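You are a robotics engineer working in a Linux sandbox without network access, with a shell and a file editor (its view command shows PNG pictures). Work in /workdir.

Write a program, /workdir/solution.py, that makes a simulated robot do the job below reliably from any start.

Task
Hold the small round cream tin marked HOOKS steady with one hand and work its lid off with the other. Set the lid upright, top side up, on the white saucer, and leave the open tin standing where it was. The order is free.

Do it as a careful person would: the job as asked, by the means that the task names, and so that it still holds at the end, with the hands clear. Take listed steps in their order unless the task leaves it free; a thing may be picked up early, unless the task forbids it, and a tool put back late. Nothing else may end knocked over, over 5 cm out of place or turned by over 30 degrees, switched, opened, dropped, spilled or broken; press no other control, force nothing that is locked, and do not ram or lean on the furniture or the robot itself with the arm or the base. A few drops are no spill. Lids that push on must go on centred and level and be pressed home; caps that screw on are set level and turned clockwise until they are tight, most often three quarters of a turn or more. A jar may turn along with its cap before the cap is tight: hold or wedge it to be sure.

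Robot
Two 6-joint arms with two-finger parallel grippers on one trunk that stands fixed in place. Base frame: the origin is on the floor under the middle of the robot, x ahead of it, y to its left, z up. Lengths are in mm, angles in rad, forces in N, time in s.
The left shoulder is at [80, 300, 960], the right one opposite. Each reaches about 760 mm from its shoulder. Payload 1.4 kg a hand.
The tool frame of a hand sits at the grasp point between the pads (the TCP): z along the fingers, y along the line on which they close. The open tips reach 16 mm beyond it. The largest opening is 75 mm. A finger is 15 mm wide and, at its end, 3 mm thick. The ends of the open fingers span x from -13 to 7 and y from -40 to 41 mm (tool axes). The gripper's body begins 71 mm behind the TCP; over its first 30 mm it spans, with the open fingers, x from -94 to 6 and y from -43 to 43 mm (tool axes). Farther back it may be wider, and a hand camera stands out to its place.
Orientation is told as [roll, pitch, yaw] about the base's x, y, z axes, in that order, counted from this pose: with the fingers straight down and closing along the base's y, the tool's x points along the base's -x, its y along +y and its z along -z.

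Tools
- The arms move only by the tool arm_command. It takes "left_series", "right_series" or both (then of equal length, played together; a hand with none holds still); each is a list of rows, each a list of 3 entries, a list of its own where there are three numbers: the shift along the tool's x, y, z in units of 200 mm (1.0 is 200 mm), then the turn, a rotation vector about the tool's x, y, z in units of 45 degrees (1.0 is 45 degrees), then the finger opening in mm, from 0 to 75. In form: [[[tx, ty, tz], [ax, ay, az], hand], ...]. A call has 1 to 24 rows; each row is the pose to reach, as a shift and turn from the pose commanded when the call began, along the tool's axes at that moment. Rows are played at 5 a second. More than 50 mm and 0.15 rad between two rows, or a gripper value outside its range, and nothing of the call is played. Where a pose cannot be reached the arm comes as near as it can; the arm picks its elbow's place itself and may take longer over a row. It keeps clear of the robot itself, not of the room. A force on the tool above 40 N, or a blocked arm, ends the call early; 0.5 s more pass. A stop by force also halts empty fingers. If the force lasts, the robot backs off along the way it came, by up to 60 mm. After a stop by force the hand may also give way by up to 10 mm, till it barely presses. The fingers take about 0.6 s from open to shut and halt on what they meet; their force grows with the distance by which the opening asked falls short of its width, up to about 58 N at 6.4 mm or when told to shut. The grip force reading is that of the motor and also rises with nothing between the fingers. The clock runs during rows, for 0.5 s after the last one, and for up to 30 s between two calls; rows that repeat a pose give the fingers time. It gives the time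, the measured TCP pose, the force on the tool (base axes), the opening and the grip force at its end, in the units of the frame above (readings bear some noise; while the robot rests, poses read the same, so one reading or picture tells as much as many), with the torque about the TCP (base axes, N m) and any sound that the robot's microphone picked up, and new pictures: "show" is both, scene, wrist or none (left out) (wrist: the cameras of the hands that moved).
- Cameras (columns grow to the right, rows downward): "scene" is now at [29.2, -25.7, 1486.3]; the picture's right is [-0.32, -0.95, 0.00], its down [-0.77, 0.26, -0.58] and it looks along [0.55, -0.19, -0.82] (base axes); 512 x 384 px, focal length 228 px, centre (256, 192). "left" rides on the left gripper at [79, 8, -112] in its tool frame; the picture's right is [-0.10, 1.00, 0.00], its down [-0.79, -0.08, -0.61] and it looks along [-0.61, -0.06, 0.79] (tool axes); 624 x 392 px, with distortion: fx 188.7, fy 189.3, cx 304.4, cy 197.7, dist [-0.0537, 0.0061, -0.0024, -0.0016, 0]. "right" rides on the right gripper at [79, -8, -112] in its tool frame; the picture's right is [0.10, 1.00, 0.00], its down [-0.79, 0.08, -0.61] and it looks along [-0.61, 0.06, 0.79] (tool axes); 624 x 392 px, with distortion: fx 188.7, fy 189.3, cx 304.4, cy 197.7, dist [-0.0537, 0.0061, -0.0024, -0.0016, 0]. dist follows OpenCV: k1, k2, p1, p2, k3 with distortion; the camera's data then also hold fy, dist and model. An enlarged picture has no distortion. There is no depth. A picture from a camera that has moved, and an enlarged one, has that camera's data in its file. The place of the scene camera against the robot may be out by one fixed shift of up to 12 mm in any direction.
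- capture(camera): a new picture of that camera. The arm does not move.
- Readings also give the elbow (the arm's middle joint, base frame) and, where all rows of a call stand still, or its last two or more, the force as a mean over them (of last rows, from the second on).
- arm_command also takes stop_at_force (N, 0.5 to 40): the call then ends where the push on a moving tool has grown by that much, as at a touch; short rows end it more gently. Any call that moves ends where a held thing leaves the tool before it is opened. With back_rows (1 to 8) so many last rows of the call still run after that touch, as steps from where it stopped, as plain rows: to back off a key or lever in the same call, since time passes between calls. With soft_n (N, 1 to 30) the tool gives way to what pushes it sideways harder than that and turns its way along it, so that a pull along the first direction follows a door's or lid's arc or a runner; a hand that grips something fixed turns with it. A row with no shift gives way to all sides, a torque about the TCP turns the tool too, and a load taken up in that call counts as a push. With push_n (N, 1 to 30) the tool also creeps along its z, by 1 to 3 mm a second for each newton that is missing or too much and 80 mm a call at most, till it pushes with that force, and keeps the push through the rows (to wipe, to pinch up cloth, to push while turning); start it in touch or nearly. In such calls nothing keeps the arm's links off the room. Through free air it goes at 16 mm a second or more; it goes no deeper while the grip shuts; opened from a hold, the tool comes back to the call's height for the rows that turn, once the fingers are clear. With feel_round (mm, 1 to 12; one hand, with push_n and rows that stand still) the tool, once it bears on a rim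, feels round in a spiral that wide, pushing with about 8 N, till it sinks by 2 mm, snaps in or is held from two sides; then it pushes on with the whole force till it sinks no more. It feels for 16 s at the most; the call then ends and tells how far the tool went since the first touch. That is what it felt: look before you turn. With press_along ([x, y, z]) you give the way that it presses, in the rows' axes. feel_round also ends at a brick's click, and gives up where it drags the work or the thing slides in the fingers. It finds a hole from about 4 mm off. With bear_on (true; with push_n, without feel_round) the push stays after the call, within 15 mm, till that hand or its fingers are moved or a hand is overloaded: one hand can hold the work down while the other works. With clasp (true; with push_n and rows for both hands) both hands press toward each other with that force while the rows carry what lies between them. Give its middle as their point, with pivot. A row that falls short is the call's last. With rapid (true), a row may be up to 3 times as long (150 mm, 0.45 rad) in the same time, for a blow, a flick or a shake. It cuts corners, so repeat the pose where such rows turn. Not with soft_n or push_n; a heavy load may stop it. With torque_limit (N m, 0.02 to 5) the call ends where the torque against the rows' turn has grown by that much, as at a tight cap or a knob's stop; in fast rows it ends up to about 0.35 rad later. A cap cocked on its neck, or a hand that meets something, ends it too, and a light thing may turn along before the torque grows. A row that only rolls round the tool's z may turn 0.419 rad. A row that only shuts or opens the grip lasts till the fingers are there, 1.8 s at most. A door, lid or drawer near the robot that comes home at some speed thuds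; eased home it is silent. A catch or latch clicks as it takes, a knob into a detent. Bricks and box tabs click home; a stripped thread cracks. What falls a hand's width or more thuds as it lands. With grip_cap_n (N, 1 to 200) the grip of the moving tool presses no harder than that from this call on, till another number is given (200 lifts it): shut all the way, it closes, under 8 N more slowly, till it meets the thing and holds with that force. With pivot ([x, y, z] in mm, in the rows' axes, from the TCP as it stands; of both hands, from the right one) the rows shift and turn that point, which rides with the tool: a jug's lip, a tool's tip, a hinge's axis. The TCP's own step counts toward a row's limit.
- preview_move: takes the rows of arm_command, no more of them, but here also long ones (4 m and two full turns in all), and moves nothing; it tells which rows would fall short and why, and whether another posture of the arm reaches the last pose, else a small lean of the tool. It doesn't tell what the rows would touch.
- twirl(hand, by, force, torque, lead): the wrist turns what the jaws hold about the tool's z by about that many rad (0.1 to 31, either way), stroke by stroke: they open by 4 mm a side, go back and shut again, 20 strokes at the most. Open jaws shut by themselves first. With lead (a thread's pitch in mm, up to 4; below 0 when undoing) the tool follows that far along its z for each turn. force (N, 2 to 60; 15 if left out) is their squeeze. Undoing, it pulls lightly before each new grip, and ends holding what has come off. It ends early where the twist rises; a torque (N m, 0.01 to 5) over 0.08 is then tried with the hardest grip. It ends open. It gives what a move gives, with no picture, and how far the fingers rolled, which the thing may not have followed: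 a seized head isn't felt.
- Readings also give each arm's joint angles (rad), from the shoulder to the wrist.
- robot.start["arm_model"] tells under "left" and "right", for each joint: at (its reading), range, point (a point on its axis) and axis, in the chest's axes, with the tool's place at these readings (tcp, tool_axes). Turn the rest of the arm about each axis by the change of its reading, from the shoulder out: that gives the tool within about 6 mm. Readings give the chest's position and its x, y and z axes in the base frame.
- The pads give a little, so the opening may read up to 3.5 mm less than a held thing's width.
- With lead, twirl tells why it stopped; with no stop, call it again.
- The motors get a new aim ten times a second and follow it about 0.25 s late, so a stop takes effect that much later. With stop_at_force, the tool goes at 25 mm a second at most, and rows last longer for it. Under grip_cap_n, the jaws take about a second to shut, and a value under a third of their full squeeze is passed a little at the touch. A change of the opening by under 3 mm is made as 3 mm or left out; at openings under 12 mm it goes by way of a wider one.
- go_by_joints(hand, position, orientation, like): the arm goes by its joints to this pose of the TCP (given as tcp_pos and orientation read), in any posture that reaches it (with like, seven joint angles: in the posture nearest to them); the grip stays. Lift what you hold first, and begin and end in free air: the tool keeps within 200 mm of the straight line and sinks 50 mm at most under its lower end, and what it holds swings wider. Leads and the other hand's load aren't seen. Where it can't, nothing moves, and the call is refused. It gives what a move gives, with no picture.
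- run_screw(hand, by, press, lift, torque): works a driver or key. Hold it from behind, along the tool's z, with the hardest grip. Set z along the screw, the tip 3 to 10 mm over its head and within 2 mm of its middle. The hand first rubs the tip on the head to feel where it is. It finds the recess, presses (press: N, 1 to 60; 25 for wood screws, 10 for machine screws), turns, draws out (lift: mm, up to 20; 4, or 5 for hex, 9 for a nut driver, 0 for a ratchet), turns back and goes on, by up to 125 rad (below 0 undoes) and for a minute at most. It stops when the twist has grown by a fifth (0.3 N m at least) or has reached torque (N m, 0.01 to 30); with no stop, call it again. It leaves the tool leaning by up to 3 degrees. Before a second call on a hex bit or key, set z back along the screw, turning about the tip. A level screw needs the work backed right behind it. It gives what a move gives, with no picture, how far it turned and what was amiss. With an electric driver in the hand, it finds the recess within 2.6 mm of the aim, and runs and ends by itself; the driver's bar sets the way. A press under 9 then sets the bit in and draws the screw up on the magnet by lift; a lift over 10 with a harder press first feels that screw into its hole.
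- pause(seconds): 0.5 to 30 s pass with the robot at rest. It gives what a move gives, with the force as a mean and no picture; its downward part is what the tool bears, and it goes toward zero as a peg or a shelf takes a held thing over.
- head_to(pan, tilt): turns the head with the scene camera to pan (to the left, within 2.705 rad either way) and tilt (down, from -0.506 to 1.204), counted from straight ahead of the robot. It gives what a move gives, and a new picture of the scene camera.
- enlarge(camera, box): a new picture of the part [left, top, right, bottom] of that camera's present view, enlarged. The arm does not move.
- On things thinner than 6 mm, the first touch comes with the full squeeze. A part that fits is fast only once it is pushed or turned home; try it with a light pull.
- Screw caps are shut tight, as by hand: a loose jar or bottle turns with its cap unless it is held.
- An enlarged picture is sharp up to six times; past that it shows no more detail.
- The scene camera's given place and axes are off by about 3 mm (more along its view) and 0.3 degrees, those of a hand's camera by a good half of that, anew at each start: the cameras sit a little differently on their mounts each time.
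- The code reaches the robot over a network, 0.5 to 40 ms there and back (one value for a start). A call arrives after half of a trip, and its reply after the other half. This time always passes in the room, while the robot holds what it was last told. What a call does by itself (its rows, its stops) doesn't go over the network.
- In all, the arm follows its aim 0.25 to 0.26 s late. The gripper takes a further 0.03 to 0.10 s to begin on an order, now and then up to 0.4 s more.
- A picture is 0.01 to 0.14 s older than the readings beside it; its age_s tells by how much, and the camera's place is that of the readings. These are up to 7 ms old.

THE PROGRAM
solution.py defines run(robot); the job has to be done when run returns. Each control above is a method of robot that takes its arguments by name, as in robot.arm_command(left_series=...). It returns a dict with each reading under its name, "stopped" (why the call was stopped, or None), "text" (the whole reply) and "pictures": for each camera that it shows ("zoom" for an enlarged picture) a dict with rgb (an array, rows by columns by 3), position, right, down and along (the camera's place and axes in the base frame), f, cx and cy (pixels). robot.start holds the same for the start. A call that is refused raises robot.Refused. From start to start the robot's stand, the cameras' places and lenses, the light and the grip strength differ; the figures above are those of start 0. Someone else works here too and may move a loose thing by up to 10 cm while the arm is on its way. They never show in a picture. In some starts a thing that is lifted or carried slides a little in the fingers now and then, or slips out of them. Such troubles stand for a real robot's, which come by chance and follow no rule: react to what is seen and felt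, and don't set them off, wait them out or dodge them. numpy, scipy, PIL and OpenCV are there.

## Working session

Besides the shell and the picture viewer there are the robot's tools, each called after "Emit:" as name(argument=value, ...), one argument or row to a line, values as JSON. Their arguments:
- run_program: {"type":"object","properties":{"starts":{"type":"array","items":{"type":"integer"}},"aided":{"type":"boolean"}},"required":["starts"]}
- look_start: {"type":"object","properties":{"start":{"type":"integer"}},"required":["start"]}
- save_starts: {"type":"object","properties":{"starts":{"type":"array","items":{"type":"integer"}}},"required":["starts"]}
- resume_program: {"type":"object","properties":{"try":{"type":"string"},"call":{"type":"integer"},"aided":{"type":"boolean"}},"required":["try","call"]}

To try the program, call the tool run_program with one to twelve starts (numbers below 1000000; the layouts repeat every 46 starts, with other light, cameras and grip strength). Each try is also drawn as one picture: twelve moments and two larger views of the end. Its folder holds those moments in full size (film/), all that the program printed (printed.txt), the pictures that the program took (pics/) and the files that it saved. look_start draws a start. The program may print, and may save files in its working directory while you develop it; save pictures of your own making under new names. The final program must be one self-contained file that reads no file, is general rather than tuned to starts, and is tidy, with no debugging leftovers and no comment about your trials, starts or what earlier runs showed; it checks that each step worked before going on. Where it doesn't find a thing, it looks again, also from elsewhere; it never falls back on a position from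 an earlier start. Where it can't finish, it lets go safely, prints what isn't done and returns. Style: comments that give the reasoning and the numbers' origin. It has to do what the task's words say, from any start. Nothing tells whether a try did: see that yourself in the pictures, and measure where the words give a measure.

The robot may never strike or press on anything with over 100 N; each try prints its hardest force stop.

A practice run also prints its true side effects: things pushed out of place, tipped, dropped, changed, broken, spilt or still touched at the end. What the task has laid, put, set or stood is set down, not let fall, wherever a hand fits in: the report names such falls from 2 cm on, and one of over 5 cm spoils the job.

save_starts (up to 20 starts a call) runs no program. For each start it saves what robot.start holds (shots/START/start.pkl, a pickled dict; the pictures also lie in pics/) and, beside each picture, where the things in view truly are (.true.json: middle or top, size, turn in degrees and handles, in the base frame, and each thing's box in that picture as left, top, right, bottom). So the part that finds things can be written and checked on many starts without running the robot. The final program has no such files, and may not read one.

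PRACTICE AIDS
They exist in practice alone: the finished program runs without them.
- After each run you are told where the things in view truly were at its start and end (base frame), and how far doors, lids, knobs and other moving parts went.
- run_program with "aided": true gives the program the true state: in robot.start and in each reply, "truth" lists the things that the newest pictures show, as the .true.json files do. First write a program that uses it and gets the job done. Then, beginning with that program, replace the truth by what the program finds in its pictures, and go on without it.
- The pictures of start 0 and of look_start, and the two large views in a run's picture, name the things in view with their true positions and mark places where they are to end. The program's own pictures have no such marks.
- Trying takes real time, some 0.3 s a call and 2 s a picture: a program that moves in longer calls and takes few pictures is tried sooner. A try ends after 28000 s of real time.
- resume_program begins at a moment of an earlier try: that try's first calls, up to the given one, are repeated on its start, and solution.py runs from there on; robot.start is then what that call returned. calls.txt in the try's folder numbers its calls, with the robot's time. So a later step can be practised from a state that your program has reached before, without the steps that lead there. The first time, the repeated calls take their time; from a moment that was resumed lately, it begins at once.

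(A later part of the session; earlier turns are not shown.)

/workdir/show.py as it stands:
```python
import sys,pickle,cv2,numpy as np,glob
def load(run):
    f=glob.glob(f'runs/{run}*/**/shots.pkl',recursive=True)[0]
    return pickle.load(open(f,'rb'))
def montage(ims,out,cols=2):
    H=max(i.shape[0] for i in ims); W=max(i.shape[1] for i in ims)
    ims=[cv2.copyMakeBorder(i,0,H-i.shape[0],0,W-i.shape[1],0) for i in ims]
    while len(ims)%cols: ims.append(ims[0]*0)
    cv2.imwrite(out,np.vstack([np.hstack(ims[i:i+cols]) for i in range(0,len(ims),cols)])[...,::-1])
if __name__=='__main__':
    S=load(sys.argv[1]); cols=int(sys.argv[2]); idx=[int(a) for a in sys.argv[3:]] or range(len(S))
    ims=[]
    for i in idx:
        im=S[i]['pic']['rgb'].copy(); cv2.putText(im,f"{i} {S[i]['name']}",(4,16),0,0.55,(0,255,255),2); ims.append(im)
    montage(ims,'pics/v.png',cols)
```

```bash
cd /workdir && cat dbg.py && cat fits.py && cat expB.py && ls runs | tail -50
```

```text
# ---- debugging hooks
import pickle, traceback
np.set_printoptions(precision=1,suppress=True,linewidth=200)
LOG=open('log.txt','w'); SHOTS=[]; STATE={}
def L(*a): print(*a,file=LOG); LOG.flush()
NAMES={v:k for k,v in list(globals().items()) if k in('CLOSED_TIN','OPEN_TIN','LID','TIN_TOP','SAUCER')}
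class Spy:
    def __init__(s,r): s.r=r; s.start=r.start; s.Refused=r.Refused; s.n=0
    def __getattr__(s,k):
        def f(**kw):
            r=getattr(s.r,k)(**kw); s.n+=1; STATE['n']=s.n
            if 'time' in r: STATE['t']=r['time']
            if k=='enlarge': STATE['truth']=r.get('truth')
            x=[l for l in r['text'].split('\n') if not l.startswith(('left_','right_','chest','head pan','time:','left joints','right joints'))]
            if k in('arm_command','go_by_joints') and (x or r['stopped']): L('   !!',s.n,STATE.get('t'),r['stopped'],x)
            return r
        return f
def tru():
    return ' '.join(f"{t['name'][-6:]}{np.array(t['centre'])}y{t['yaw']:.0f}t{t['tilt']}" for t in STATE.get('truth') or [] if 'tin' in t['name'] or 'saucer' in t['name'])
def st(r,h):
    p,R=r.pose(h); c,Rc=r.aim[h]
    return f"{h[0]} p={p} p-aim={p-c} rot={np.degrees(turn_vector(R@Rc.T))} F={np.array(r.reading[h+'_contact_force'])} w={r.width(h)} g={r.reading[h+'_grasp_force']}"
def wrap(o,name,after,before=None):
    f=o[name] if isinstance(o,dict) else getattr(o,name)
    def g(*a,**k):
        n=STATE.get('n',0)
        if before: before(*a,**k)
        try: r=f(*a,**k)
        except Setback as e: L('   xx',name,e); raise
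        STATE['dn']=STATE.get('n',0)-n; after(r,*a,**k); return r
    if isinstance(o,dict): o[name]=g
    else: setattr(o,name,g)
def keep(r,pic,shape,guess,lean):
    SHOTS.append(dict(name=NAMES[shape],pic=pic,guess=tuple(guess),seen=tuple(r[0]),share=r[1],truth=STATE.get('truth'),t=STATE.get('t'),n=STATE['n'],search=STATE.get('search')))
    STATE['fit']=f"#{len(SHOTS)-1} {NAMES[shape]} {r[0].foot} ax{np.degrees(r[0].axis[:2])} q={r[1]:.2f}"
def keeps(r,pic,shape,near,half): STATE['search']=dict(pic=pic,near=tuple(near),half=half)
wrap(globals(),'refine',keep); wrap(globals(),'search',keeps)
wrap(Rig,'look',lambda r,s,cam,*a,**k: L('  look',STATE['n'],cam,STATE.get('fit'),'' if r else 'NONE','|',tru()))
wrap(Rig,'go',lambda r,s,h,p,R,*a,**k: L('  go',STATE['n'],STATE['t'],f"n={STATE['dn']} err={p-s.pose(h)[0]} {np.degrees(turn_vector(R@s.pose(h)[1].T))}",st(s,h)))
wrap(Rig,'jump',lambda r,s,h,*a: L('  jump',STATE['n'],st(s,h)))
wrap(Rig,'set_jaws',lambda r,s,h,*a: L('  jaws',STATE['n'],st(s,h)))
wrap(Rig,'calibrate',lambda r,s,h: L('calib',h,s.camera_error[h]))
def mv(r,s,goals,*a,**k):
    if STATE.get('v'): L('    mv',STATE['n'],' | '.join(st(s,h) for h in goals))
wrap(Rig,'move',mv)
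def nh(r,s,h,thing):
    p,R=s.rig.pose(h); t=p+R@([6,0,16] if R[2,0]>0 else [-5,0,16]); f,a=thing; u=unit(R[:,2]-a*(R[:,2]@a))
    L(f'  held {h} s={(f-t)@u:.1f} side={(f-t)@np.cross(a,u):.1f} h={(t-f)@a:.1f} th={-np.degrees(np.arcsin(R[:,2]@a)):.1f} roll={np.degrees(np.arcsin(R[:,1]@a)):.1f} w={s.rig.width(h)}')
wrap(Job,'note_hold',nh)
for nm in ('take','set_down','pull_lid','release','lay_lid','lift','park'):
    def b(*a,nm=nm,**k): L(nm.upper(),STATE.get('n'),STATE.get('t'),[(round(float(x[1])),x[2]) for x in a[1:] if isinstance(x,Stance)]); STATE['v']=nm in('pull_lid','set_down')
    def af(r,s,*a,nm=nm,**k):
        STATE['v']=False
        if nm=='pull_lid': print('pull calls',STATE['dn'])
    wrap(Job,nm,af,b)
_run=run
def run(robot):
    try: _run(Spy(robot))
    except Exception as e: L(traceback.format_exc()); print('EXC',repr(e))
    finally: pickle.dump(SHOTS,open('shots.pkl','wb'))
import sys,pickle,glob
from sol import *
from show import montage
import sol
def draw(s,scale=.7,search=False):
    pic=s['search']['pic'] if search else s['pic']; im=pic['rgb'].copy(); sh=getattr(sol,s['name'])
    for g,c in ((s['guess'],(255,0,255)),(s['seen'],(0,255,255))):
        for u in outline(pic,sh,*g)[0]: cv2.circle(im,tuple(np.round(u-.5).astype(int)),1,c,-1)
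    return cv2.resize(im,None,fx=scale,fy=scale,interpolation=cv2.INTER_AREA)
if __name__=='__main__':
    S=pickle.load(open(glob.glob(f'runs/{sys.argv[1]}/shots.pkl')[0],'rb')); idx=[int(a) for a in sys.argv[3:]] or range(len(S)); ims=[]
    for i in idx:
        im=draw(S[i],.65 if len(idx)>4 else 1); cv2.putText(im,f"{i} {S[i]['name']} {S[i]['share']:.2f}",(4,14),0,0.5,(0,255,255),1); ims.append(im)
    montage(ims,'pics/v.png',int(sys.argv[2]))

def T(robot,h,name='tin'):
    t=[t for t in robot.capture(camera=h)['truth'] if t['name']==name][0]; return np.array(t['centre'][:2]),t['yaw']
def geom(rig,h,thing):
    p,R=rig.pose(h); t=p+R@([6,0,16] if R[2,0]>0 else [-5,0,16]); f,a=thing; u=unit(R[:,2]-a*(R[:,2]@a))
    return f"s={(f-t)@u:.1f} side={(f-t)@np.cross(a,u):.1f} h={(t-f)@a:.1f}"
def exp(self):
    rig=self.rig; rig.turn_head(0); self.park(*HANDS); rig.calibrate('right'); rig.calibrate('left'); tin=self.find(CLOSED_TIN)
    stance=self.stance_for(tin,PINCH_TIN,('right',)); home=self.take(stance,PINCH_TIN,tin)
    self.carry(PULLER,CLOSED_TIN,Seen(np.r_[540,60,home.foot[2]],home.axis)); self.park('right'); thing=self.find(CLOSED_TIN); h='left'
    st_=HOLDER; rig.jump(h,*grip_pose(st_._replace(pitch=44),thing,87,90)); thing=self.expect(h,CLOSED_TIN,thing,(40,40,25),.1)
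    rig.go(h,*grip_pose(st_,thing,62,45),tolerance=4); thing=self.expect(h,CLOSED_TIN,thing,lean=.1)
    rig.go(h,*grip_pose(st_,thing,25,17),tolerance=2); thing=self.expect(h,TIN_TOP,thing)
    for s,hg in ((1,14),(-3,13),(5,14)):
      for az in range(-92,-68,4):
        st_=Stance(h,az,52,True)
        try:
            rig.go(h,*grip_pose(st_,thing,s+6,hg),tolerance=3); thing=self.expect(h,TIN_TOP,thing)
            rig.go(h,*grip_pose(st_,thing,s,hg),8); thing=self.expect(h,TIN_TOP,thing); g0=geom(rig,h,thing)
            yaw=[t for t in STATE['truth'] if t['name']=='tin'][0]['yaw']; out=[]
            for w in (68,65,62,59):
                rig.set_jaws(h,w); out.append((rig.width(h),rig.reading[h+'_grasp_force']))
                if w<63 and out[-1][1]<8: break
        except Setback: out.append('lost')
        thing=self.expect(h,TIN_TOP,thing,(20,20,8)); yaw2=[t for t in STATE['truth'] if t['name']=='tin'][0]['yaw']
        L('RES',az,'phase',(az-yaw)%22.5,g0,out,geom(rig,h,thing),'dyaw',yaw2-yaw)
        rig.set_jaws(h,OPEN)
Job.run=exp
002_start1
004_start0
005_start0
006_start0
007_start0
008_start0
009_start0
010_start0
011_start0
012_start1
012_start10
012_start11
012_start12
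012_start2
012_start3
012_start4
012_start5
012_start6
012_start7
012_start8
012_start9
013_start0
014_start0
015_start0
016_start1
016_start10
016_start11
016_start12
016_start2
016_start3
016_start4
016_start5
016_start6
016_start7
016_start8
016_start9
017_start7
018_start12
019_start4
019_start7
020_start12
```

```bash
cd /workdir && cat runs/016_start6/log.txt | cut -c1-230 | head -150; ls runs/016_start6; cat runs/020_start12/log.txt | grep RES | cut -c1-200
```

```text
PARK 1 1.1 []
  jump 3 l p=[ 479.2  471.2 1001.6] p-aim=[-0.8  1.2  1.6] rot=[ 0.3 -0.3 -0. ] F=[-5.8 -2.3 -4.4] w=75.0 g=0.2
  jump 5 r p=[ 479.3 -470.9 1001.5] p-aim=[-0.7 -0.9  1.5] rot=[-0.3 -0.   0.2] F=[-6.8  2.2 -3. ] w=75.0 g=0.0
calib left [ 1.3 -2.   3.4]
calib right [ 0.9  1.1 -3.9]
  look 9 scene #0 CLOSED_TIN [686.7   1.1 856.8] ax[-0.2  0.1] q=0.95  | tin[670.   0. 886.]y-90t0 saucer[ 630. -200.  868.]y-90t0
  look 11 scene #1 SAUCER [ 631.9 -195.9  872.6] ax[-0.4  0.3] q=0.77  | tin[670.   0. 886.]y-90t0 saucer[ 630. -200.  868.]y-90t0
TAKE 11 6.5 [(26, 37)]
  jump 13 r p=[585.5 -45.9 971.8] p-aim=[-0.1  0.4 -3.8] rot=[ 0.2  0.4 -0.1] F=[4.9 1.5 0.8] w=75.0 g=0.0
  look 14 right #2 CLOSED_TIN [673.   10.5 878.1] ax[-2.8 -2.1] q=0.85  | tin[670.   0. 886.]y-90t0 in lid[670.   0. 908.]y-90t0 saucer[ 630. -200.  868.]y-90t0
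  go 16 12.9 n=2 err=[-0.6 -1.4 -0.4] [ 0.1  0.2 -0.2] r p=[594.3 -27.5 954.9] p-aim=[ 2.  -0.4  9.2] rot=[ 0.1 -0.7  0.3] F=[-3.2 -2.7  0. ] w=75.0 g=0.1
  look 17 right #3 CLOSED_TIN [670.4  11.8 877. ] ax[-3. -2.] q=0.88  | tin[670.   0. 886.]y-90t0 in lid[670.   0. 908.]y-90t0 saucer[ 630. -200.  868.]y-90t0
  go 19 15.2 n=2 err=[ 0.6 -0.9  0. ] [ 0.1 -0.   0.1] r p=[623.1 -10.5 929.5] p-aim=[ 1.1 -0.1  5.9] rot=[ 0.3 -0.6 -0.2] F=[2.2 0.3 2. ] w=75.0 g=0.0
  look 20 right #4 CLOSED_TIN [669.4  10.3 875.8] ax[-3.1 -2.1] q=0.94  | tin[670.   0. 886.]y-90t0 in lid[670.   0. 908.]y-90t0 saucer[ 630. -200.  868.]y-90t0
  go 22 17.3 n=2 err=[ 0.7  0.5 -0. ] [-0.  0. -0.] r p=[640.   -4.6 927.5] p-aim=[-1.1 -0.8  6.9] rot=[ 0.4 -0.6 -0.1] F=[-7.4 -4.4 -0.1] w=75.0 g=0.1
  look 23 right #5 CLOSED_TIN [671.1   9.7 874.7] ax[-3.1 -2.1] q=0.82  | tin[670.   2. 886.]y-89t0 in lid[670.   2. 908.]y-89t0 saucer[ 630. -200.  868.]y-90t0
  go 26 19.8 n=3 err=[ 0.8  0.3 -0.3] [0.  0.  0.1] r p=[641.5  -5.1 926.6] p-aim=[-2.8  0.5  6.1] rot=[ 0.1 -0.5 -0. ] F=[-4.6 -2.3  0.5] w=75.0 g=0.0
  look 27 right #6 CLOSED_TIN [671.3   9.6 874.8] ax[-3.1 -2.1] q=0.77  | tin[670.   3. 886.]y-89t0 in lid[670.   3. 908.]y-89t0 saucer[ 630. -200.  868.]y-90t0
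  jaws 28 r p=[642.8  -5.3 926.8] p-aim=[-1.5  0.3  6.3] rot=[ 0.  -0.3  0. ] F=[-3.7  0.3  0.4] w=70.4 g=51.8
  look 29 right #7 CLOSED_TIN [672.   10.1 875. ] ax[-3.  -2.1] q=0.75  | tin[671.   4. 886.]y-89t0 in lid[671.   4. 908.]y-89t0 saucer[ 630. -200.  868.]y-90t0
  held right s=13.9 side=0.7 h=48.1 th=37.1 roll=-0.0 w=70.4
LIFT 29 21.8 []
  go 31 24.4 n=2 err=[0.6 0.8 0. ] [ 0.2 -0.5  0.1] r p=[642.2  -6.1 948.8] p-aim=[ -4.2  -1.8 -12.2] rot=[-0.9  1.9  0.1] F=[-9.  -3.2 -3.3] w=70.4 g=52.1
  go 32 27.7 n=1 err=[1.2 0.3 5.7] [ 0.7 -0.7  0.5] r p=[536.4 -11.6 943.5] p-aim=[-1.2 -0.3 -5.7] rot=[-0.7  0.7 -0.5] F=[ 4.2  0.7 -0.1] w=70.4 g=51.7
SET_DOWN 32 27.7 [(80, 40)]
  look 33 right #8 CLOSED_TIN [543.5  20.3 889.5] ax[-2.1 -0.3] q=0.74  | tin[543.  13. 904.]y-36t2 in lid[544.  13. 926.]y-36t2 saucer[ 630. -200.  868.]y-90t0
  held right s=16.1 side=0.8 h=49.0 th=35.9 roll=-0.1 w=70.4
    mv 34 r p=[534.6 -15.6 928.6] p-aim=[-2.7 -2.  -9. ] rot=[-1.3  1.6 -0.5] F=[ 5.8  1.8 -0.3] w=70.4 g=52.3
    mv 35 r p=[536.4 -12.5 931. ] p-aim=[ -3.5  -0.4 -15.1] rot=[-1.4  1.8 -0.4] F=[ 5.8  2.1 -0.3] w=70.4 g=52.2
    mv 36 r p=[534.4 -14.4 932. ] p-aim=[ -4.   -0.2 -19.7] rot=[-1.3  2.1 -0.2] F=[ 0.2  0.3 -3.3] w=70.4 g=52.2
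    mv 37 r p=[539.8 -14.3 939.5] p-aim=[ -4.    0.4 -17.3] rot=[-1.   2.5  0. ] F=[-0.7 -0.3 -2.4] w=70.4 g=51.8
    mv 38 r p=[539.4 -14.6 940.8] p-aim=[ -0.7  -0.1 -12.2] rot=[-1.1  1.5 -0.2] F=[ 6.5  2.3 -0.6] w=70.4 g=52.3
    mv 39 r p=[537.2 -14.9 931.4] p-aim=[-0.2 -1.2 -0.6] rot=[-0.8 -0.1 -0.4] F=[-1.  -0.7  1.6] w=70.4 g=52.2
    mv 40 r p=[533.8 -15.3 931.4] p-aim=[ -3.1  -2.6 -13.4] rot=[-1.5  1.1 -0.4] F=[-6.  -0.9 -4.4] w=70.4 g=52.1
    mv 41 r p=[537.8 -13.2 938.9] p-aim=[ -3.1  -2.3 -12.5] rot=[-1.4  1.4 -0.2] F=[-3.2  0.3 -2.1] w=70.4 g=51.7
  go 41 34.1 n=8 err=[-0.5 -0.4 -1.3] [-0.1 -0.1 -0.2] r p=[537.8 -13.2 938.9] p-aim=[ -3.1  -2.3 -12.5] rot=[-1.4  1.4 -0.2] F=[-3.2  0.3 -2.1] w=70.4 g=51.7
    mv 42 r p=[540.3 -12.  938.9] p-aim=[-0.2 -0.8 -8.5] rot=[-0.9  0.8 -0.4] F=[5.3 2.3 0.2] w=70.4 g=52.2
    mv 43 r p=[538.4 -13.3 936.7] p-aim=[ 0.3 -0.8 -6.7] rot=[-0.8  1.  -0.4] F=[5.  1.6 0.6] w=70.4 g=52.1
    mv 44 r p=[535.4 -14.1 930. ] p-aim=[-1.8 -1.3 -9.4] rot=[-0.9  1.6 -0.5] F=[ 4.7  1.5 -0.4] w=70.4 g=52.2
    mv 45 r p=[537.4 -13.5 930.2] p-aim=[-1.4 -1.1 -5.2] rot=[-0.7  1.3 -0.5] F=[3.9 1.3 0.4] w=70.4 g=52.4
    mv 46 r p=[536.6 -13.9 926.5] p-aim=[-2.1 -1.4 -4.9] rot=[-0.6  1.2 -0.5] F=[ 3.5  0.9 -0.1] w=70.4 g=52.3
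    mv 47 r p=[536.6 -14.  925.8] p-aim=[-2.6 -1.7 -1.6] rot=[-0.6  1.  -0.4] F=[ 0.3 -1.  -0.8] w=70.4 g=52.3
    mv 48 r p=[537.9 -13.6 925.6] p-aim=[-1.9 -1.6  2.2] rot=[-0.3  0.5 -0.3] F=[-0.8  0.2  1. ] w=70.4 g=51.6
    mv 49 r p=[538.  -13.2 923.8] p-aim=[-1.3 -1.1  4.4] rot=[-0.2  0.1 -0.2] F=[-4.5 -1.1  0.6] w=70.4 g=52.1
    mv 50 r p=[538.4 -12.8 923.7] p-aim=[-0.4 -0.4  8.3] rot=[ 0.1 -0.4  0. ] F=[-1.7 -0.6  1.2] w=70.4 g=51.8
    mv 51 r p=[538.5 -12.2 923.2] p-aim=[ 0.6  0.9 11.8] rot=[ 0.5 -1.   0.1] F=[-7.3 -1.9  0.8] w=70.4 g=51.7
    mv 52 r p=[538.5 -12.  923.2] p-aim=[ 1.6  2.2 15.8] rot=[ 1.1 -1.6  0.3] F=[-1.6 -1.3  3.6] w=70.4 g=51.4
RELEASE 52 42.4 []
  jaws 54 r p=[538.7 -12.3 924.2] p-aim=[ 0.2 -0.3  1. ] rot=[ 0. -0. -0.] F=[-2.6 -0.3  0.2] w=75.0 g=0.0
PARK 56 48.0 []
  jump 58 r p=[ 479.  -471.5 1001.2] p-aim=[-1.  -1.5  1.2] rot=[-0.3 -0.2  0. ] F=[-3.3  0.9 -1.6] w=75.0 g=0.0
  look 60 scene #9 CLOSED_TIN [563.5  13.8 856.3] ax[-0.2  0.1] q=0.87  | tin[547.  13. 886.]y-35t0 saucer[ 630. -200.  868.]y-90t0
  look 62 scene #10 SAUCER [ 633.7 -196.6  871.1] ax[-0.3  0.2] q=0.65  | tin[547.  13. 886.]y-35t0 saucer[ 630. -200.  868.]y-90t0
TAKE 62 50.6 [(-90, 52)]
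  jump 64 l p=[560.  115.8 958.8] p-aim=[-0.5 -0.6  2. ] rot=[ 0.5 -0.4 -0.2] F=[-0.4  0.4  1.4] w=75.0 g=0.1
  look 65 left #11 CLOSED_TIN [548.3  11.6 866. ] ax[-0.1  2.5] q=0.77  | tin[547.  13. 886.]y-35t0 in lid[547.  13. 908.]y-35t0 saucer[ 630. -200.  868.]y-90t0
  go 66 56.4 n=1 err=[-0.4 -1.4  3.3] [ 0.5 -0.7  0.1] l p=[548.6  91.8 913.3] p-aim=[ 0.4  1.4 -3.3] rot=[-0.5  0.7 -0.1] F=[9.  0.7 0.5] w=75.0 g=0.2
  look 67 left #12 CLOSED_TIN [546.6  10.3 866.2] ax[-0.1  2.4] q=0.82  | tin[547.  13. 886.]y-35t0 in lid[547.  13. 908.]y-35t0 saucer[ 630. -200.  868.]y-90t0
  go 70 59.5 n=3 err=[1.2 0.4 2. ] [-0.2 -0.3 -0.1] l p=[545.4  52.7 890.3] p-aim=[-0.6  1.   3.7] rot=[-0.5 -0.3  0.2] F=[-5.7  2.3 -0.9] w=75.0 g=0.2
  look 71 left #13 TIN_TOP [546.   11.6 864.7] ax[-0.1  2.3] q=0.96  | tin[547.  13. 886.]y-35t0 in lid[547.  13. 908.]y-35t0 saucer[ 630. -200.  868.]y-90t0
  go 79 66.1 n=8 err=[ 0.5 -0.5  0.1] [-0.2 -0.3 -0.1] l p=[545.5  34.7 889.6] p-aim=[-1.8  0.2 -7.2] rot=[0.8 0.7 0.1] F=[-4.3  0.1 -2. ] w=75.0 g=0.0
  look 80 left #14 TIN_TOP [545.6  12.8 864.4] ax[-0.1  2.3] q=0.75  | tin[546.  12. 886.]y-35t0 in lid[546.  12. 908.]y-35t0 saucer[ 630. -200.  868.]y-90t0
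  jaws 81 l p=[545.6  34.4 890.1] p-aim=[-1.7 -0.1 -6.7] rot=[0.6 0.6 0.2] F=[ 1.2 -0.2 -0.7] w=65.1 g=51.6
  look 82 left #15 TIN_TOP [543.3  12.4 864.7] ax[-0.1  2.3] q=0.75  | tin[544.  12. 886.]y-35t0 in lid[544.  12. 908.]y-35t0 saucer[ 630. -200.  868.]y-90t0
  held left s=6.3 side=-2.4 h=17.4 th=51.9 roll=0.2 w=65.1
TAKE 82 68.0 [(80, 40)]
  jump 84 r p=[542.  -92.7 978. ] p-aim=[0.3 0.4 1.5] rot=[ 0.3 -0.2 -0. ] F=[-3.3 -1.5 -0.4] w=75.0 g=0.1
  look 85 right #16 CLOSED_TIN [547.9  21.4 870.9] ax[-3.4 -2.1] q=0.84  | tin[544.  12. 886.]y-35t0 in lid[544.  12. 908.]y-35t0 saucer[ 630. -200.  868.]y-90t0
  go 86 72.7 n=1 err=[0.2 1.8 6. ] [ 0.3 -1.  -0. ] r p=[528.4 -65.6 943.3] p-aim=[-0.2 -1.8 -6. ] rot=[-0.3  1.   0. ] F=[10.6  2.4  1.6] w=75.0 g=0.0
  look 87 right #17 CLOSED_TIN [544.4  22.  873.6] ax[-3.4 -2.1] q=0.80  | tin[544.  12. 886.]y-35t0 in lid[544.  12. 908.]y-35t0 saucer[ 630. -200.  868.]y-90t0
  go 90 75.8 n=3 err=[-0.8 -0.6  0.7] [-0.1  0.1  0.1] r p=[533.5 -27.1 926.9] p-aim=[ 1.3 -1.  -3.1] rot=[-0.   0.3  0.1] F=[5.9 0.9 0.7] w=75.0 g=0.1
  look 91 right #18 CLOSED_TIN [543.2  22.4 872. ] ax[-3.3 -2.3] q=0.76  | tin[544.  12. 886.]y-35t0 in lid[544.  12. 908.]y-35t0 saucer[ 630. -200.  868.]y-90t0
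  go 93 77.9 n=2 err=[-0.3  0.7 -0.8] [-0.   0.2 -0. ] r p=[535.5  -8.5 925.7] p-aim=[-0.3 -2.7  5. ] rot=[ 0.3 -0.5  0.1] F=[-10.7  -2.9  -1.4] w=75.0 g=0.0
  look 94 right #19 CLOSED_TIN [542.7  22.4 869.5] ax[-3.1 -2.4] q=0.73  | tin[544.  12. 886.]y-35t0 in lid[544.  12. 908.]y-35t0 saucer[ 630. -200.  868.]y-90t0
  jaws 95 r p=[535.5  -8.1 924.9] p-aim=[-0.3 -2.3  4.2] rot=[ 0.2 -0.5  0.1] F=[-3.2 -2.3  1.2] w=71.5 g=51.5
  look 96 right #20 CLOSED_TIN [542.8  22.5 870.8] ax[-3.1 -2.5] q=0.70  | tin[544.  12. 886.]y-35t0 in lid[544.  12. 908.]y-35t0 saucer[ 630. -200.  868.]y-90t0
  held right s=13.2 side=0.7 h=49.2 th=40.1 roll=-0.3 w=71.5
PULL_LID 96 79.9 []
    mv 97 l p=[545.2  33.6 890.3] p-aim=[-2.1 -0.9  0.5] rot=[-0.1  0.8  0. ] F=[ 2.2 -0.5  1. ] w=65.1 g=52.7 | r p=[535.1  -9.  926.1] p-aim=[-0.7 -3.2 -1.6] rot=[-0.  -0.3  0.1] F=[-7.7 -3.4 -2.5] w=71.5 g=51.5
    mv 98 l p=[544.7  31.9 889.9] p-aim=[-3.  -3.3  7.1] rot=[-1.4  1.   0. ] F=[7.9 0.  2.8] w=65.1 g=51.5 | r p=[535.8 -10.3 927. ] p-aim=[-0.3 -5.3 -7.7] rot=[-1.1  0.1 -0. ] F=[ 4.2  0.  -1. ] w=71.5 g=51.6
    mv 99 l p=[545.1  32.5 889. ] p-aim=[-3.4 -4.7 13.2] rot=[-2.5  1.2  0. ] F=[-1.6  1.6  2.4] w=65.1 g=51.7 | r p=[535.3  -9.4 927.4] p-aim=[ -0.5  -6.1 -14.3] rot=[-2.1  0.4 -0. ] F=[-0.3 -0.9 -3.1] w=71.5 g=51.7
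    mv 100 l p=[545.3  32.8 888.3] p-aim=[-3.7 -5.9 19.5] rot=[-3.4  1.2  0.1] F=[1.9 0.6 4.9] w=65.1 g=51.2 | r p=[535.6  -9.7 927.8] p-aim=[ -0.4  -7.5 -20.9] rot=[-2.9  0.7 -0.1] F=[-2.7 -1.3 -5. ] w=71.5 g=52.1
    mv 101 l p=[545.5  32.6 887.9] p-aim=[-3.8 -7.4 26.1] rot=[-4.4  1.2  0.2] F=[4.  1.  5.8] w=65.1 g=51.9 | r p=[535.6  -9.1 928.1] p-aim=[ -0.3  -8.1 -27.6] rot=[-3.8  0.8 -0.1] F=[ 0.7 -1.2 -4.4] w=71.5 g=52.4
    mv 102 l p=[545.5  32.8 887.5] p-aim=[-3.9 -8.6 32.7] rot=[-5.2  1.3  0.1] F=[-9.9  2.3  5.5] w=65.1 g=51.9 | r p=[537. -11. 928.] p-aim=[  1.2 -10.8 -34.7] rot=[-4.4  1.2 -0.8] F=[-5.5 -1.1 -6.6] w=71.5 g=51.7
   !! 103 85.4 None ['heard: pop']
    mv 103 l p=[546.8  32.9 886.7] p-aim=[-2.8 -9.8 38.9] rot=[-5.9  0.7 -0.2] F=[-3.9  2.   8. ] w=65.1 g=51.0 | r p=[536.5  -7.9 937. ] p-aim=[  1.9 -10.1 -32.7] rot=[-3.9  2.5 -1.6] F=[ 1.8 -0.1 -3.1] w=71.5 g=51.4
    mv 104 l p=[544.9  33.  889.5] p-aim=[-0.8 -1.4 -0.8] rot=[-1.1  0.3 -0.1] F=[-6.4  0.8  0.1] w=65.1 g=51.6 | r p=[534.9  -8.3 950.9] p-aim=[-0.6 -0.2  1. ] rot=[ 0.3  0.1 -0. ] F=[-10.4  -3.9  -2.7] w=71.5 g=51.5
  look 105 right #21 LID [540.1  20.4 939.4] ax[-3.3 -4.2] q=0.69  | tin[544.  11. 886.]y-35t1 in lid[543.  12. 935.]y-35t2 saucer[ 630. -200.  868.]y-90t0
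  held right s=12.9 side=0.4 h=7.0 th=41.6 roll=-0.2 w=71.5
LAY_LID 106 89.1 []
  go 107 92.2 n=1 err=[ 1.2 -0.9 -0.6] [ 0.1  0.  -0.4] r p=[ 614.6 -204.7  924.2] p-aim=[-1.2  0.9  0.6] rot=[-0.1 -0.   0.4] F=[-9.5 -0.7 -1.4] w=71.5 g=51.4
  look 109 right #22 SAUCER [ 624.4 -203.3  874.6] ax[-3.3 -2.3] q=0.65  | tin[544.  11. 886.]y-35t0 in lid[ 642. -200.  906.]y-105t1 saucer[ 630. -200.  868.]y-90t0
  go 111 94.5 n=2 err=[-0.2 -0.2 -1.1] [0.  0.2 0. ] r p=[ 596.1 -208.7  927.7] p-aim=[-0.9  1.  -8.6] rot=[-0.3  1.6  0.4] F=[ 4.1  0.6 -1.1] w=71.5 g=51.3
  look 112 right #23 SAUCER [ 629.3 -198.2  875.8] ax[-4.5 -1. ] q=0.67  | tin[544.  11. 886.]y-35t0 in lid[ 624. -205.  908.]y-105t1 saucer[ 630. -200.  868.]y-90t0
SET_DOWN 112 94.5 [(10, 40)]
  look 113 right #24 LID [ 624.4 -202.8  915.5] ax[-3.2 -2.3] q=0.66  | tin[544.  11. 886.]y-35t0 in lid[ 624. -205.  908.]y-105t1 saucer[ 630. -200.  868.]y-90t0
  held right s=12.7 side=0.8 h=7.2 th=41.3 roll=-0.4 w=71.5
    mv 114 r p=[ 600.8 -206.3  912.4] p-aim=[-0.  -2.5  4.9] rot=[ 0.3 -0.1 -0.3] F=[-0.2 -0.2  1.3] w=71.5 g=51.4
    mv 115 r p=[ 600.4 -204.3  906.9] p-aim=[ 0.5 -2.8  5.7] rot=[ 0.5 -0.1 -0.3] F=[-0.4 -0.5  2.2] w=71.5 g=51.3
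  go 115 97.1 n=2 err=[0.4 0.5 0.6] [-0.1 -0.1 -0. ] r p=[ 600.4 -204.3  906.9] p-aim=[ 0.5 -2.8  5.7] rot=[ 0.5 -0.1 -0.3] F=[-0.4 -0.5  2.2] w=71.5 g=51.3
    mv 116 r p=[ 599.3 -202.7  903.8] p-aim=[-0.9 -1.5  6.6] rot=[ 0.4 -0.1 -0.3] F=[ 2.9 -0.8  1.8] w=71.5 g=51.3
    mv 117 r p=[ 600.3 -202.9  899.4] p-aim=[-1.1 -0.8  6.2] rot=[ 0.3  0.  -0.3] F=[0.8 0.3 1.5] w=71.5 g=51.3
    mv 118 r p=[ 601.1 -203.2  895.8] p-aim=[-0.7 -0.4  6.6] rot=[ 0.3  0.1 -0.3] F=[ 0.5 -1.   1.6] w=71.5 g=51.4
    mv 119 r p=[ 603.8 -202.6  895.2] p-aim=[ 2.2  0.7 10. ] rot=[ 0.2 -1.1 -0.1] F=[0.  0.3 2.4] w=71.5 g=50.9
    mv 120 r p=[ 604.4 -204.2  895.1] p-aim=[ 5.2  0.1 13.9] rot=[ 0.4 -2.  -0.2] F=[4.  1.1 1.7] w=71.5 g=51.3
    mv 121 r p=[ 603.8 -202.1  894.6] p-aim=[ 7.5  1.9 17.4] rot=[ 0.6 -3.  -0.1] F=[-0.2 -0.6  1.4] w=71.5 g=51.5
RELEASE 121 101.6 []
  jaws 123 r p=[ 604.5 -201.9  895.8] p-aim=[0.7 0.2 1.2] rot=[ 0.1 -0.3 -0. ] F=[-1.1  0.7 -0.9] w=75.0 g=0.1
RELEASE 125 107.5 []
  jaws 127 l p=[545.8  33.9 889.5] p-aim=[ 0.2  0.2 -0.1] rot=[-0.  0. -0.] F=[1.  0.2 0.1] w=75.0 g=0.1
PARK 129 112.9 []
  jump 131 l p=[481.2 470.1 995.2] p-aim=[ 1.2  0.1 -4.8] rot=[-0.5  0.5  0.3] F=[ 1.7  0.4 -0.7] w=75.0 g=0.0
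  jump 133 r p=[ 479.7 -470.2 1002.2] p-aim=[-0.3 -0.2  2.2] rot=[-0.6 -0.5  0.2] F=[-3.7  1.5 -2.4] w=75.0 g=0.0
  look 135 scene #25 OPEN_TIN [558.7  12.7 858.8] ax[0.2 0.1] q=0.96  | tin[544.  12. 886.]y-35t0 in lid[ 633. -201.  875.]y-105t0 saucer[ 630. -200.  868.]y-90t0
TAKE 135 118.7 [(80, 37)]
  jump 137 r p=[540.6 -85.6 973.8] p-aim=[0.4 0.9 5.2] rot=[ 0.3 -0.6 -0.2] F=[-2.3  1.   0.6] w=75.0 g=0.1
  look 138 right #26 OPEN_TIN [547.6  18.8 871.2] ax[-2.9 -1.1] q=0.89  | tin[544.  12. 886.]y-35t0 in lid[ 633. -201.  875.]y-105t0 saucer[ 630. -200.  868.]y-90t0
  go 139 123.6 n=1 err=[-0.8  2.2  5.5] [-0.  -0.7 -0.2] r p=[531.5 -59.4 938.2] p-aim=[ 0.8 -2.2 -5.5] rot=[0.  0.7 0.2] F=[10.8  1.9  0.1] w=75.0 g=0.0
  look 140 right #27 OPEN_TIN [543.9  20.6 873.4] ax[-3.1 -1.7] q=0.94  | tin[544.  12. 886.]y-35t0 in lid[ 633. -201.  875.]y-105t0 saucer[ 630. -200.  868.]y-90t0
  go 142 125.9 n=2 err=[1.5 0.4 2. ] [ 0.1 -0.5 -0.1] r p=[532.7 -21.4 918.4] p-aim=[-2.9 -2.4  2.1] rot=[0.1 0.2 0.4] F=[-4.8 -2.4 -0.6] w=75.0 g=0.1
  look 143 right #28 OPEN_TIN [542.4  20.3 871.3] ax[-3.  -1.5] q=0.94  | tin[544.  12. 886.]y-35t0 saucer[ 630. -200.  868.]y-90t0 in lid[ 633. -201.  875.]y-105t0
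  go 147 129.5 n=4 err=[-0.2 -0.1  0.4] [ 0.2 -0.   0.1] r p=[536.5  -1.3 916.7] p-aim=[ 0.8 -2.6 -6.8] rot=[-0.6  0.4 -0.4] F=[ 1.8  0.4 -2.1] w=75.0 g=0.0
  look 148 right #29 OPEN_TIN [542.1  20.5 872.3] ax[-3.  -2.2] q=0.80  | tin[544.  12. 886.]y-35t0 saucer[ 630. -200.  868.]y-90t0 in lid[ 633. -201.  875.]y-105t0
  jaws 149 r p=[536.5  -1.6 916.5] p-aim=[ 0.8 -2.9 -7. ] rot=[-0.6  0.5 -0.3] F=[-1.2  0.4  0.3] w=64.4 g=52.4
  look 150 right #30 OPEN_TIN [541.9  20.1 872. ] ax[-3.  -2.3] q=0.74  | tin[544.  12. 886.]y-35t0 saucer[ 630. -200.  868.]y-90t0 in lid[ 633. -201.  875.]y-105t0
  held right s=4.4 side=0.4 h=39.6 th=38.0 roll=-0.1 w=64.4
LIFT 150 131.5 []
  go 152 133.9 n=2 err=[-3.1  1.1 -1.4] [ 0.2 -0.1  0.4] r p=[539.6  -2.7 939.9] p-aim=[  0.4  -3.9 -12.7] rot=[-0.8  1.6 -0.5] F=[-8.1 -1.9 -3.5] w=64.4 g=52.2
  go 153 137.2 n=1 err=[ 0.3  2.4 -0.7] [ 0.1  0.  -0.1] r p=[650.7  -3.6 941.7] p-aim=[-0.3 -2.4  0.7] rot=[-0.1 -0.   0.1] F=[-9.7 -5.5 -1.3] w=64.4 g=51.4
SET_DOWN 153 137.2 [(26, 37)]
  look 154 right #31 OPEN_TIN [666.9   4.  896.5] ax[-3.3 -1.9] q=0.52  | tin[671.  -3. 905.]y-88t3 in lid[ 633. -201.  875.]y-105t0 saucer[ 630. -200.  868.]y-90t0
  held right s=-0.8 side=-0.5 h=40.3 th=38.1 roll=-0.0 w=64.4
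    mv 155 r p=[654.2  -1.6 930.2] p-aim=[-1.  -3.5  0.2] rot=[-0.4  0.3  0.1] F=[-12.9  -6.3  -1.5] w=64.4 g=52.0
    mv 156 r p=[655.1   1.9 929.7] p-aim=[-1.2 -3.4 -0.1] rot=[-0.6  0.4 -0. ] F=[-14.3  -7.2  -2.3] w=64.4 g=51.5
  go 156 139.4 n=2 err=[ 0.1 -0.   0.3] [ 0.2 -0.1  0.1] r p=[655.1   1.9 929.7] p-aim=[-1.2 -3.4 -0.1] rot=[-0.6  0.4 -0. ] F=[-14.3  -7.2  -2.3] w=64.4 g=51.5
    mv 157 r p=[656.1   2.4 929.9] p-aim=[-0.3 -2.9  4.1] rot=[-0.6  0.3 -0.1] F=[8.4 4.4 1.9] w=64.4 g=51.7
    mv 158 r p=[658.9   3.8 924.9] p-aim=[ 3.2 -1.   3.1] rot=[-0.  -0.7 -0.3] F=[12.9  6.4  1.8] w=64.4 g=51.7
    mv 159 r p=[658.8   4.3 924.3] p-aim=[6.  1.  6.5] rot=[ 0.5 -1.6 -0.4] F=[10.7  4.1  1.6] w=64.4 g=51.7
    mv 160 r p=[659.1   3.8 924.1] p-aim=[ 9.2  2.5 10.3] rot=[ 1.  -2.5 -0.5] F=[9.4 4.8 2. ] w=64.4 g=51.5
    mv 161 r p=[658.    3.6 923.1] p-aim=[11.2  3.9 13.3] rot=[ 1.5 -3.4 -0.6] F=[-3.3 -2.1 -0.3] w=64.4 g=51.6
RELEASE 161 143.2 []
  jaws 163 r p=[658.2   2.2 923.5] p-aim=[ 0.2 -1.4  0.4] rot=[ 0.1 -0.1 -0.1] F=[-3.9 -1.7 -0.7] w=75.0 g=0.1
PARK 165 149.0 []
  jump 167 r p=[ 479.5 -472.1  997.5] p-aim=[-0.5 -2.1 -2.5] rot=[-0.3 -0.  -0.1] F=[-0.4 -0.2 -0.5] w=75.0 g=0.0
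  look 169 scene #32 OPEN_TIN [693.6   6.5 859.6] ax[0.3 0.1] q=0.95  | tin[679.   5. 886.]y-88t0 in lid[ 633. -201.  875.]y-105t0 saucer[ 630. -200.  868.]y-90t0
  look 171 scene #33 LID [760.1   7.2 837.7] ax[ 0.1 -0. ] q=0.80  | tin[679.   5. 886.]y-88t0 in lid[ 633. -201.  875.]y-105t0 saucer[ 630. -200.  868.]y-90t0
calls.txt
film
film.png
log.txt
pics
printed.txt
shots.pkl
solution.py
RES -92 phase 12.5 s=-0.1 side=-0.0 h=13.1 [(68.1, 0.1), (67.0, 11.3), (66.6, 32.0), (66.2, 53.4)] s=0.6 side=-0.8 h=14.2 dyaw 2.0
RES -88 phase 14.5 s=3.2 side=-1.4 h=15.2 [(68.1, 0.9), (67.0, 16.2), (67.0, 31.9), (66.6, 54.3)] s=3.2 side=-0.8 h=15.2 dyaw -1.0
RES -84 phase 19.5 s=0.1 side=1.6 h=16.1 [(69.2, 7.2), (68.8, 25.4), (67.0, 34.7), (66.6, 54.7)] s=2.8 side=-1.1 h=16.3 dyaw 5.0
RES -80 phase 18.5 s=1.1 side=0.3 h=16.7 [(69.2, 6.0), (68.5, 24.1), (66.6, 35.7), (66.6, 54.3)] s=3.3 side=-1.1 h=16.1 dyaw 3.0
RES -76 phase 0.0 s=1.1 side=0.3 h=16.7 [(69.2, 6.0), (68.5, 24.1), (66.6, 35.7), (66.6, 54.3), 'lost'] s=3.6 side=-0.1 h=16.1 dyaw 3.0
RES -72 phase 4.0 s=1.1 side=0.3 h=16.7 [(69.2, 6.0), (68.5, 24.1), (66.6, 35.7), (66.6, 54.3), 'lost', 'lost'] s=5.8 side=-0.5 h=12.1 dyaw 3.0
RES -92 phase 3.5 s=-0.3 side=-1.7 h=13.5 [(68.1, 0.0), (65.9, 4.6), (65.5, 25.4), (65.1, 44.5)] s=-0.5 side=-0.7 h=13.5 dyaw 0.0
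RES -88 phase 7.5 s=-1.5 side=-0.4 h=13.3 [(68.1, 0.3), (67.0, 10.6), (66.6, 31.3), (66.2, 54.3)] s=-1.9 side=-0.8 h=15.1 dyaw 0.0
RES -84 phase 11.5 s=-2.7 side=0.4 h=13.0 [(68.8, 5.2), 'lost'] s=3.1 side=-0.7 h=12.5 dyaw 10.0
RES -80 phase 15.5 s=-2.7 side=0.4 h=13.0 [(68.8, 5.2), 'lost', 'lost'] s=5.7 side=-1.9 h=9.0 dyaw 10.0
RES -76 phase 19.5 s=-2.7 side=0.4 h=13.0 [(68.8, 5.2), 'lost', 'lost', 'lost'] s=5.9 side=-1.5 h=9.2 dyaw 10.0
RES -72 phase 1.0 s=-2.7 side=0.4 h=13.0 [(68.8, 5.2), 'lost', 'lost', 'lost', 'lost'] s=5.8 side=-1.5 h=9.0 dyaw 10.0
RES -92 phase 16.0 s=6.4 side=2.0 h=11.6 [(68.1, 0.0), (65.5, 2.9), (64.8, 18.8), (64.8, 34.0)] s=6.1 side=1.0 h=11.6 dyaw 0.0
RES -88 phase 20.0 s=6.3 side=0.0 h=14.8 [(67.7, 0.2), (65.1, 2.5), (64.4, 18.8), (64.4, 32.4)] s=6.4 side=0.4 h=17.1 dyaw -1.0
RES -84 phase 2.5 s=6.4 side=-1.5 h=15.9 [(68.1, 0.1), (65.5, 3.0), (64.8, 18.4), (64.8, 34.5)] s=6.2 side=-0.6 h=17.6 dyaw 0.0
RES -80 phase 6.5 s=6.4 side=-1.5 h=15.9 [(68.1, 0.1), (65.5, 3.0), (64.8, 18.4), (64.8, 34.5), 'lost'] s=10.3 side=1.4 h=13.9 dyaw 0.0
RES -76 phase 10.5 s=6.4 side=-1.5 h=15.9 [(68.1, 0.1), (65.5, 3.0), (64.8, 18.4), (64.8, 34.5), 'lost', 'lost'] s=10.4 side=1.1 h=14.8 dyaw 0.0
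RES -72 phase 14.5 s=6.4 side=-1.5 h=15.9 [(68.1, 0.1), (65.5, 3.0), (64.8, 18.4), (64.8, 34.5), 'lost', 'lost', 'lost'] s=10.3 side=0.4 h=15.2 dyaw 0.0
```

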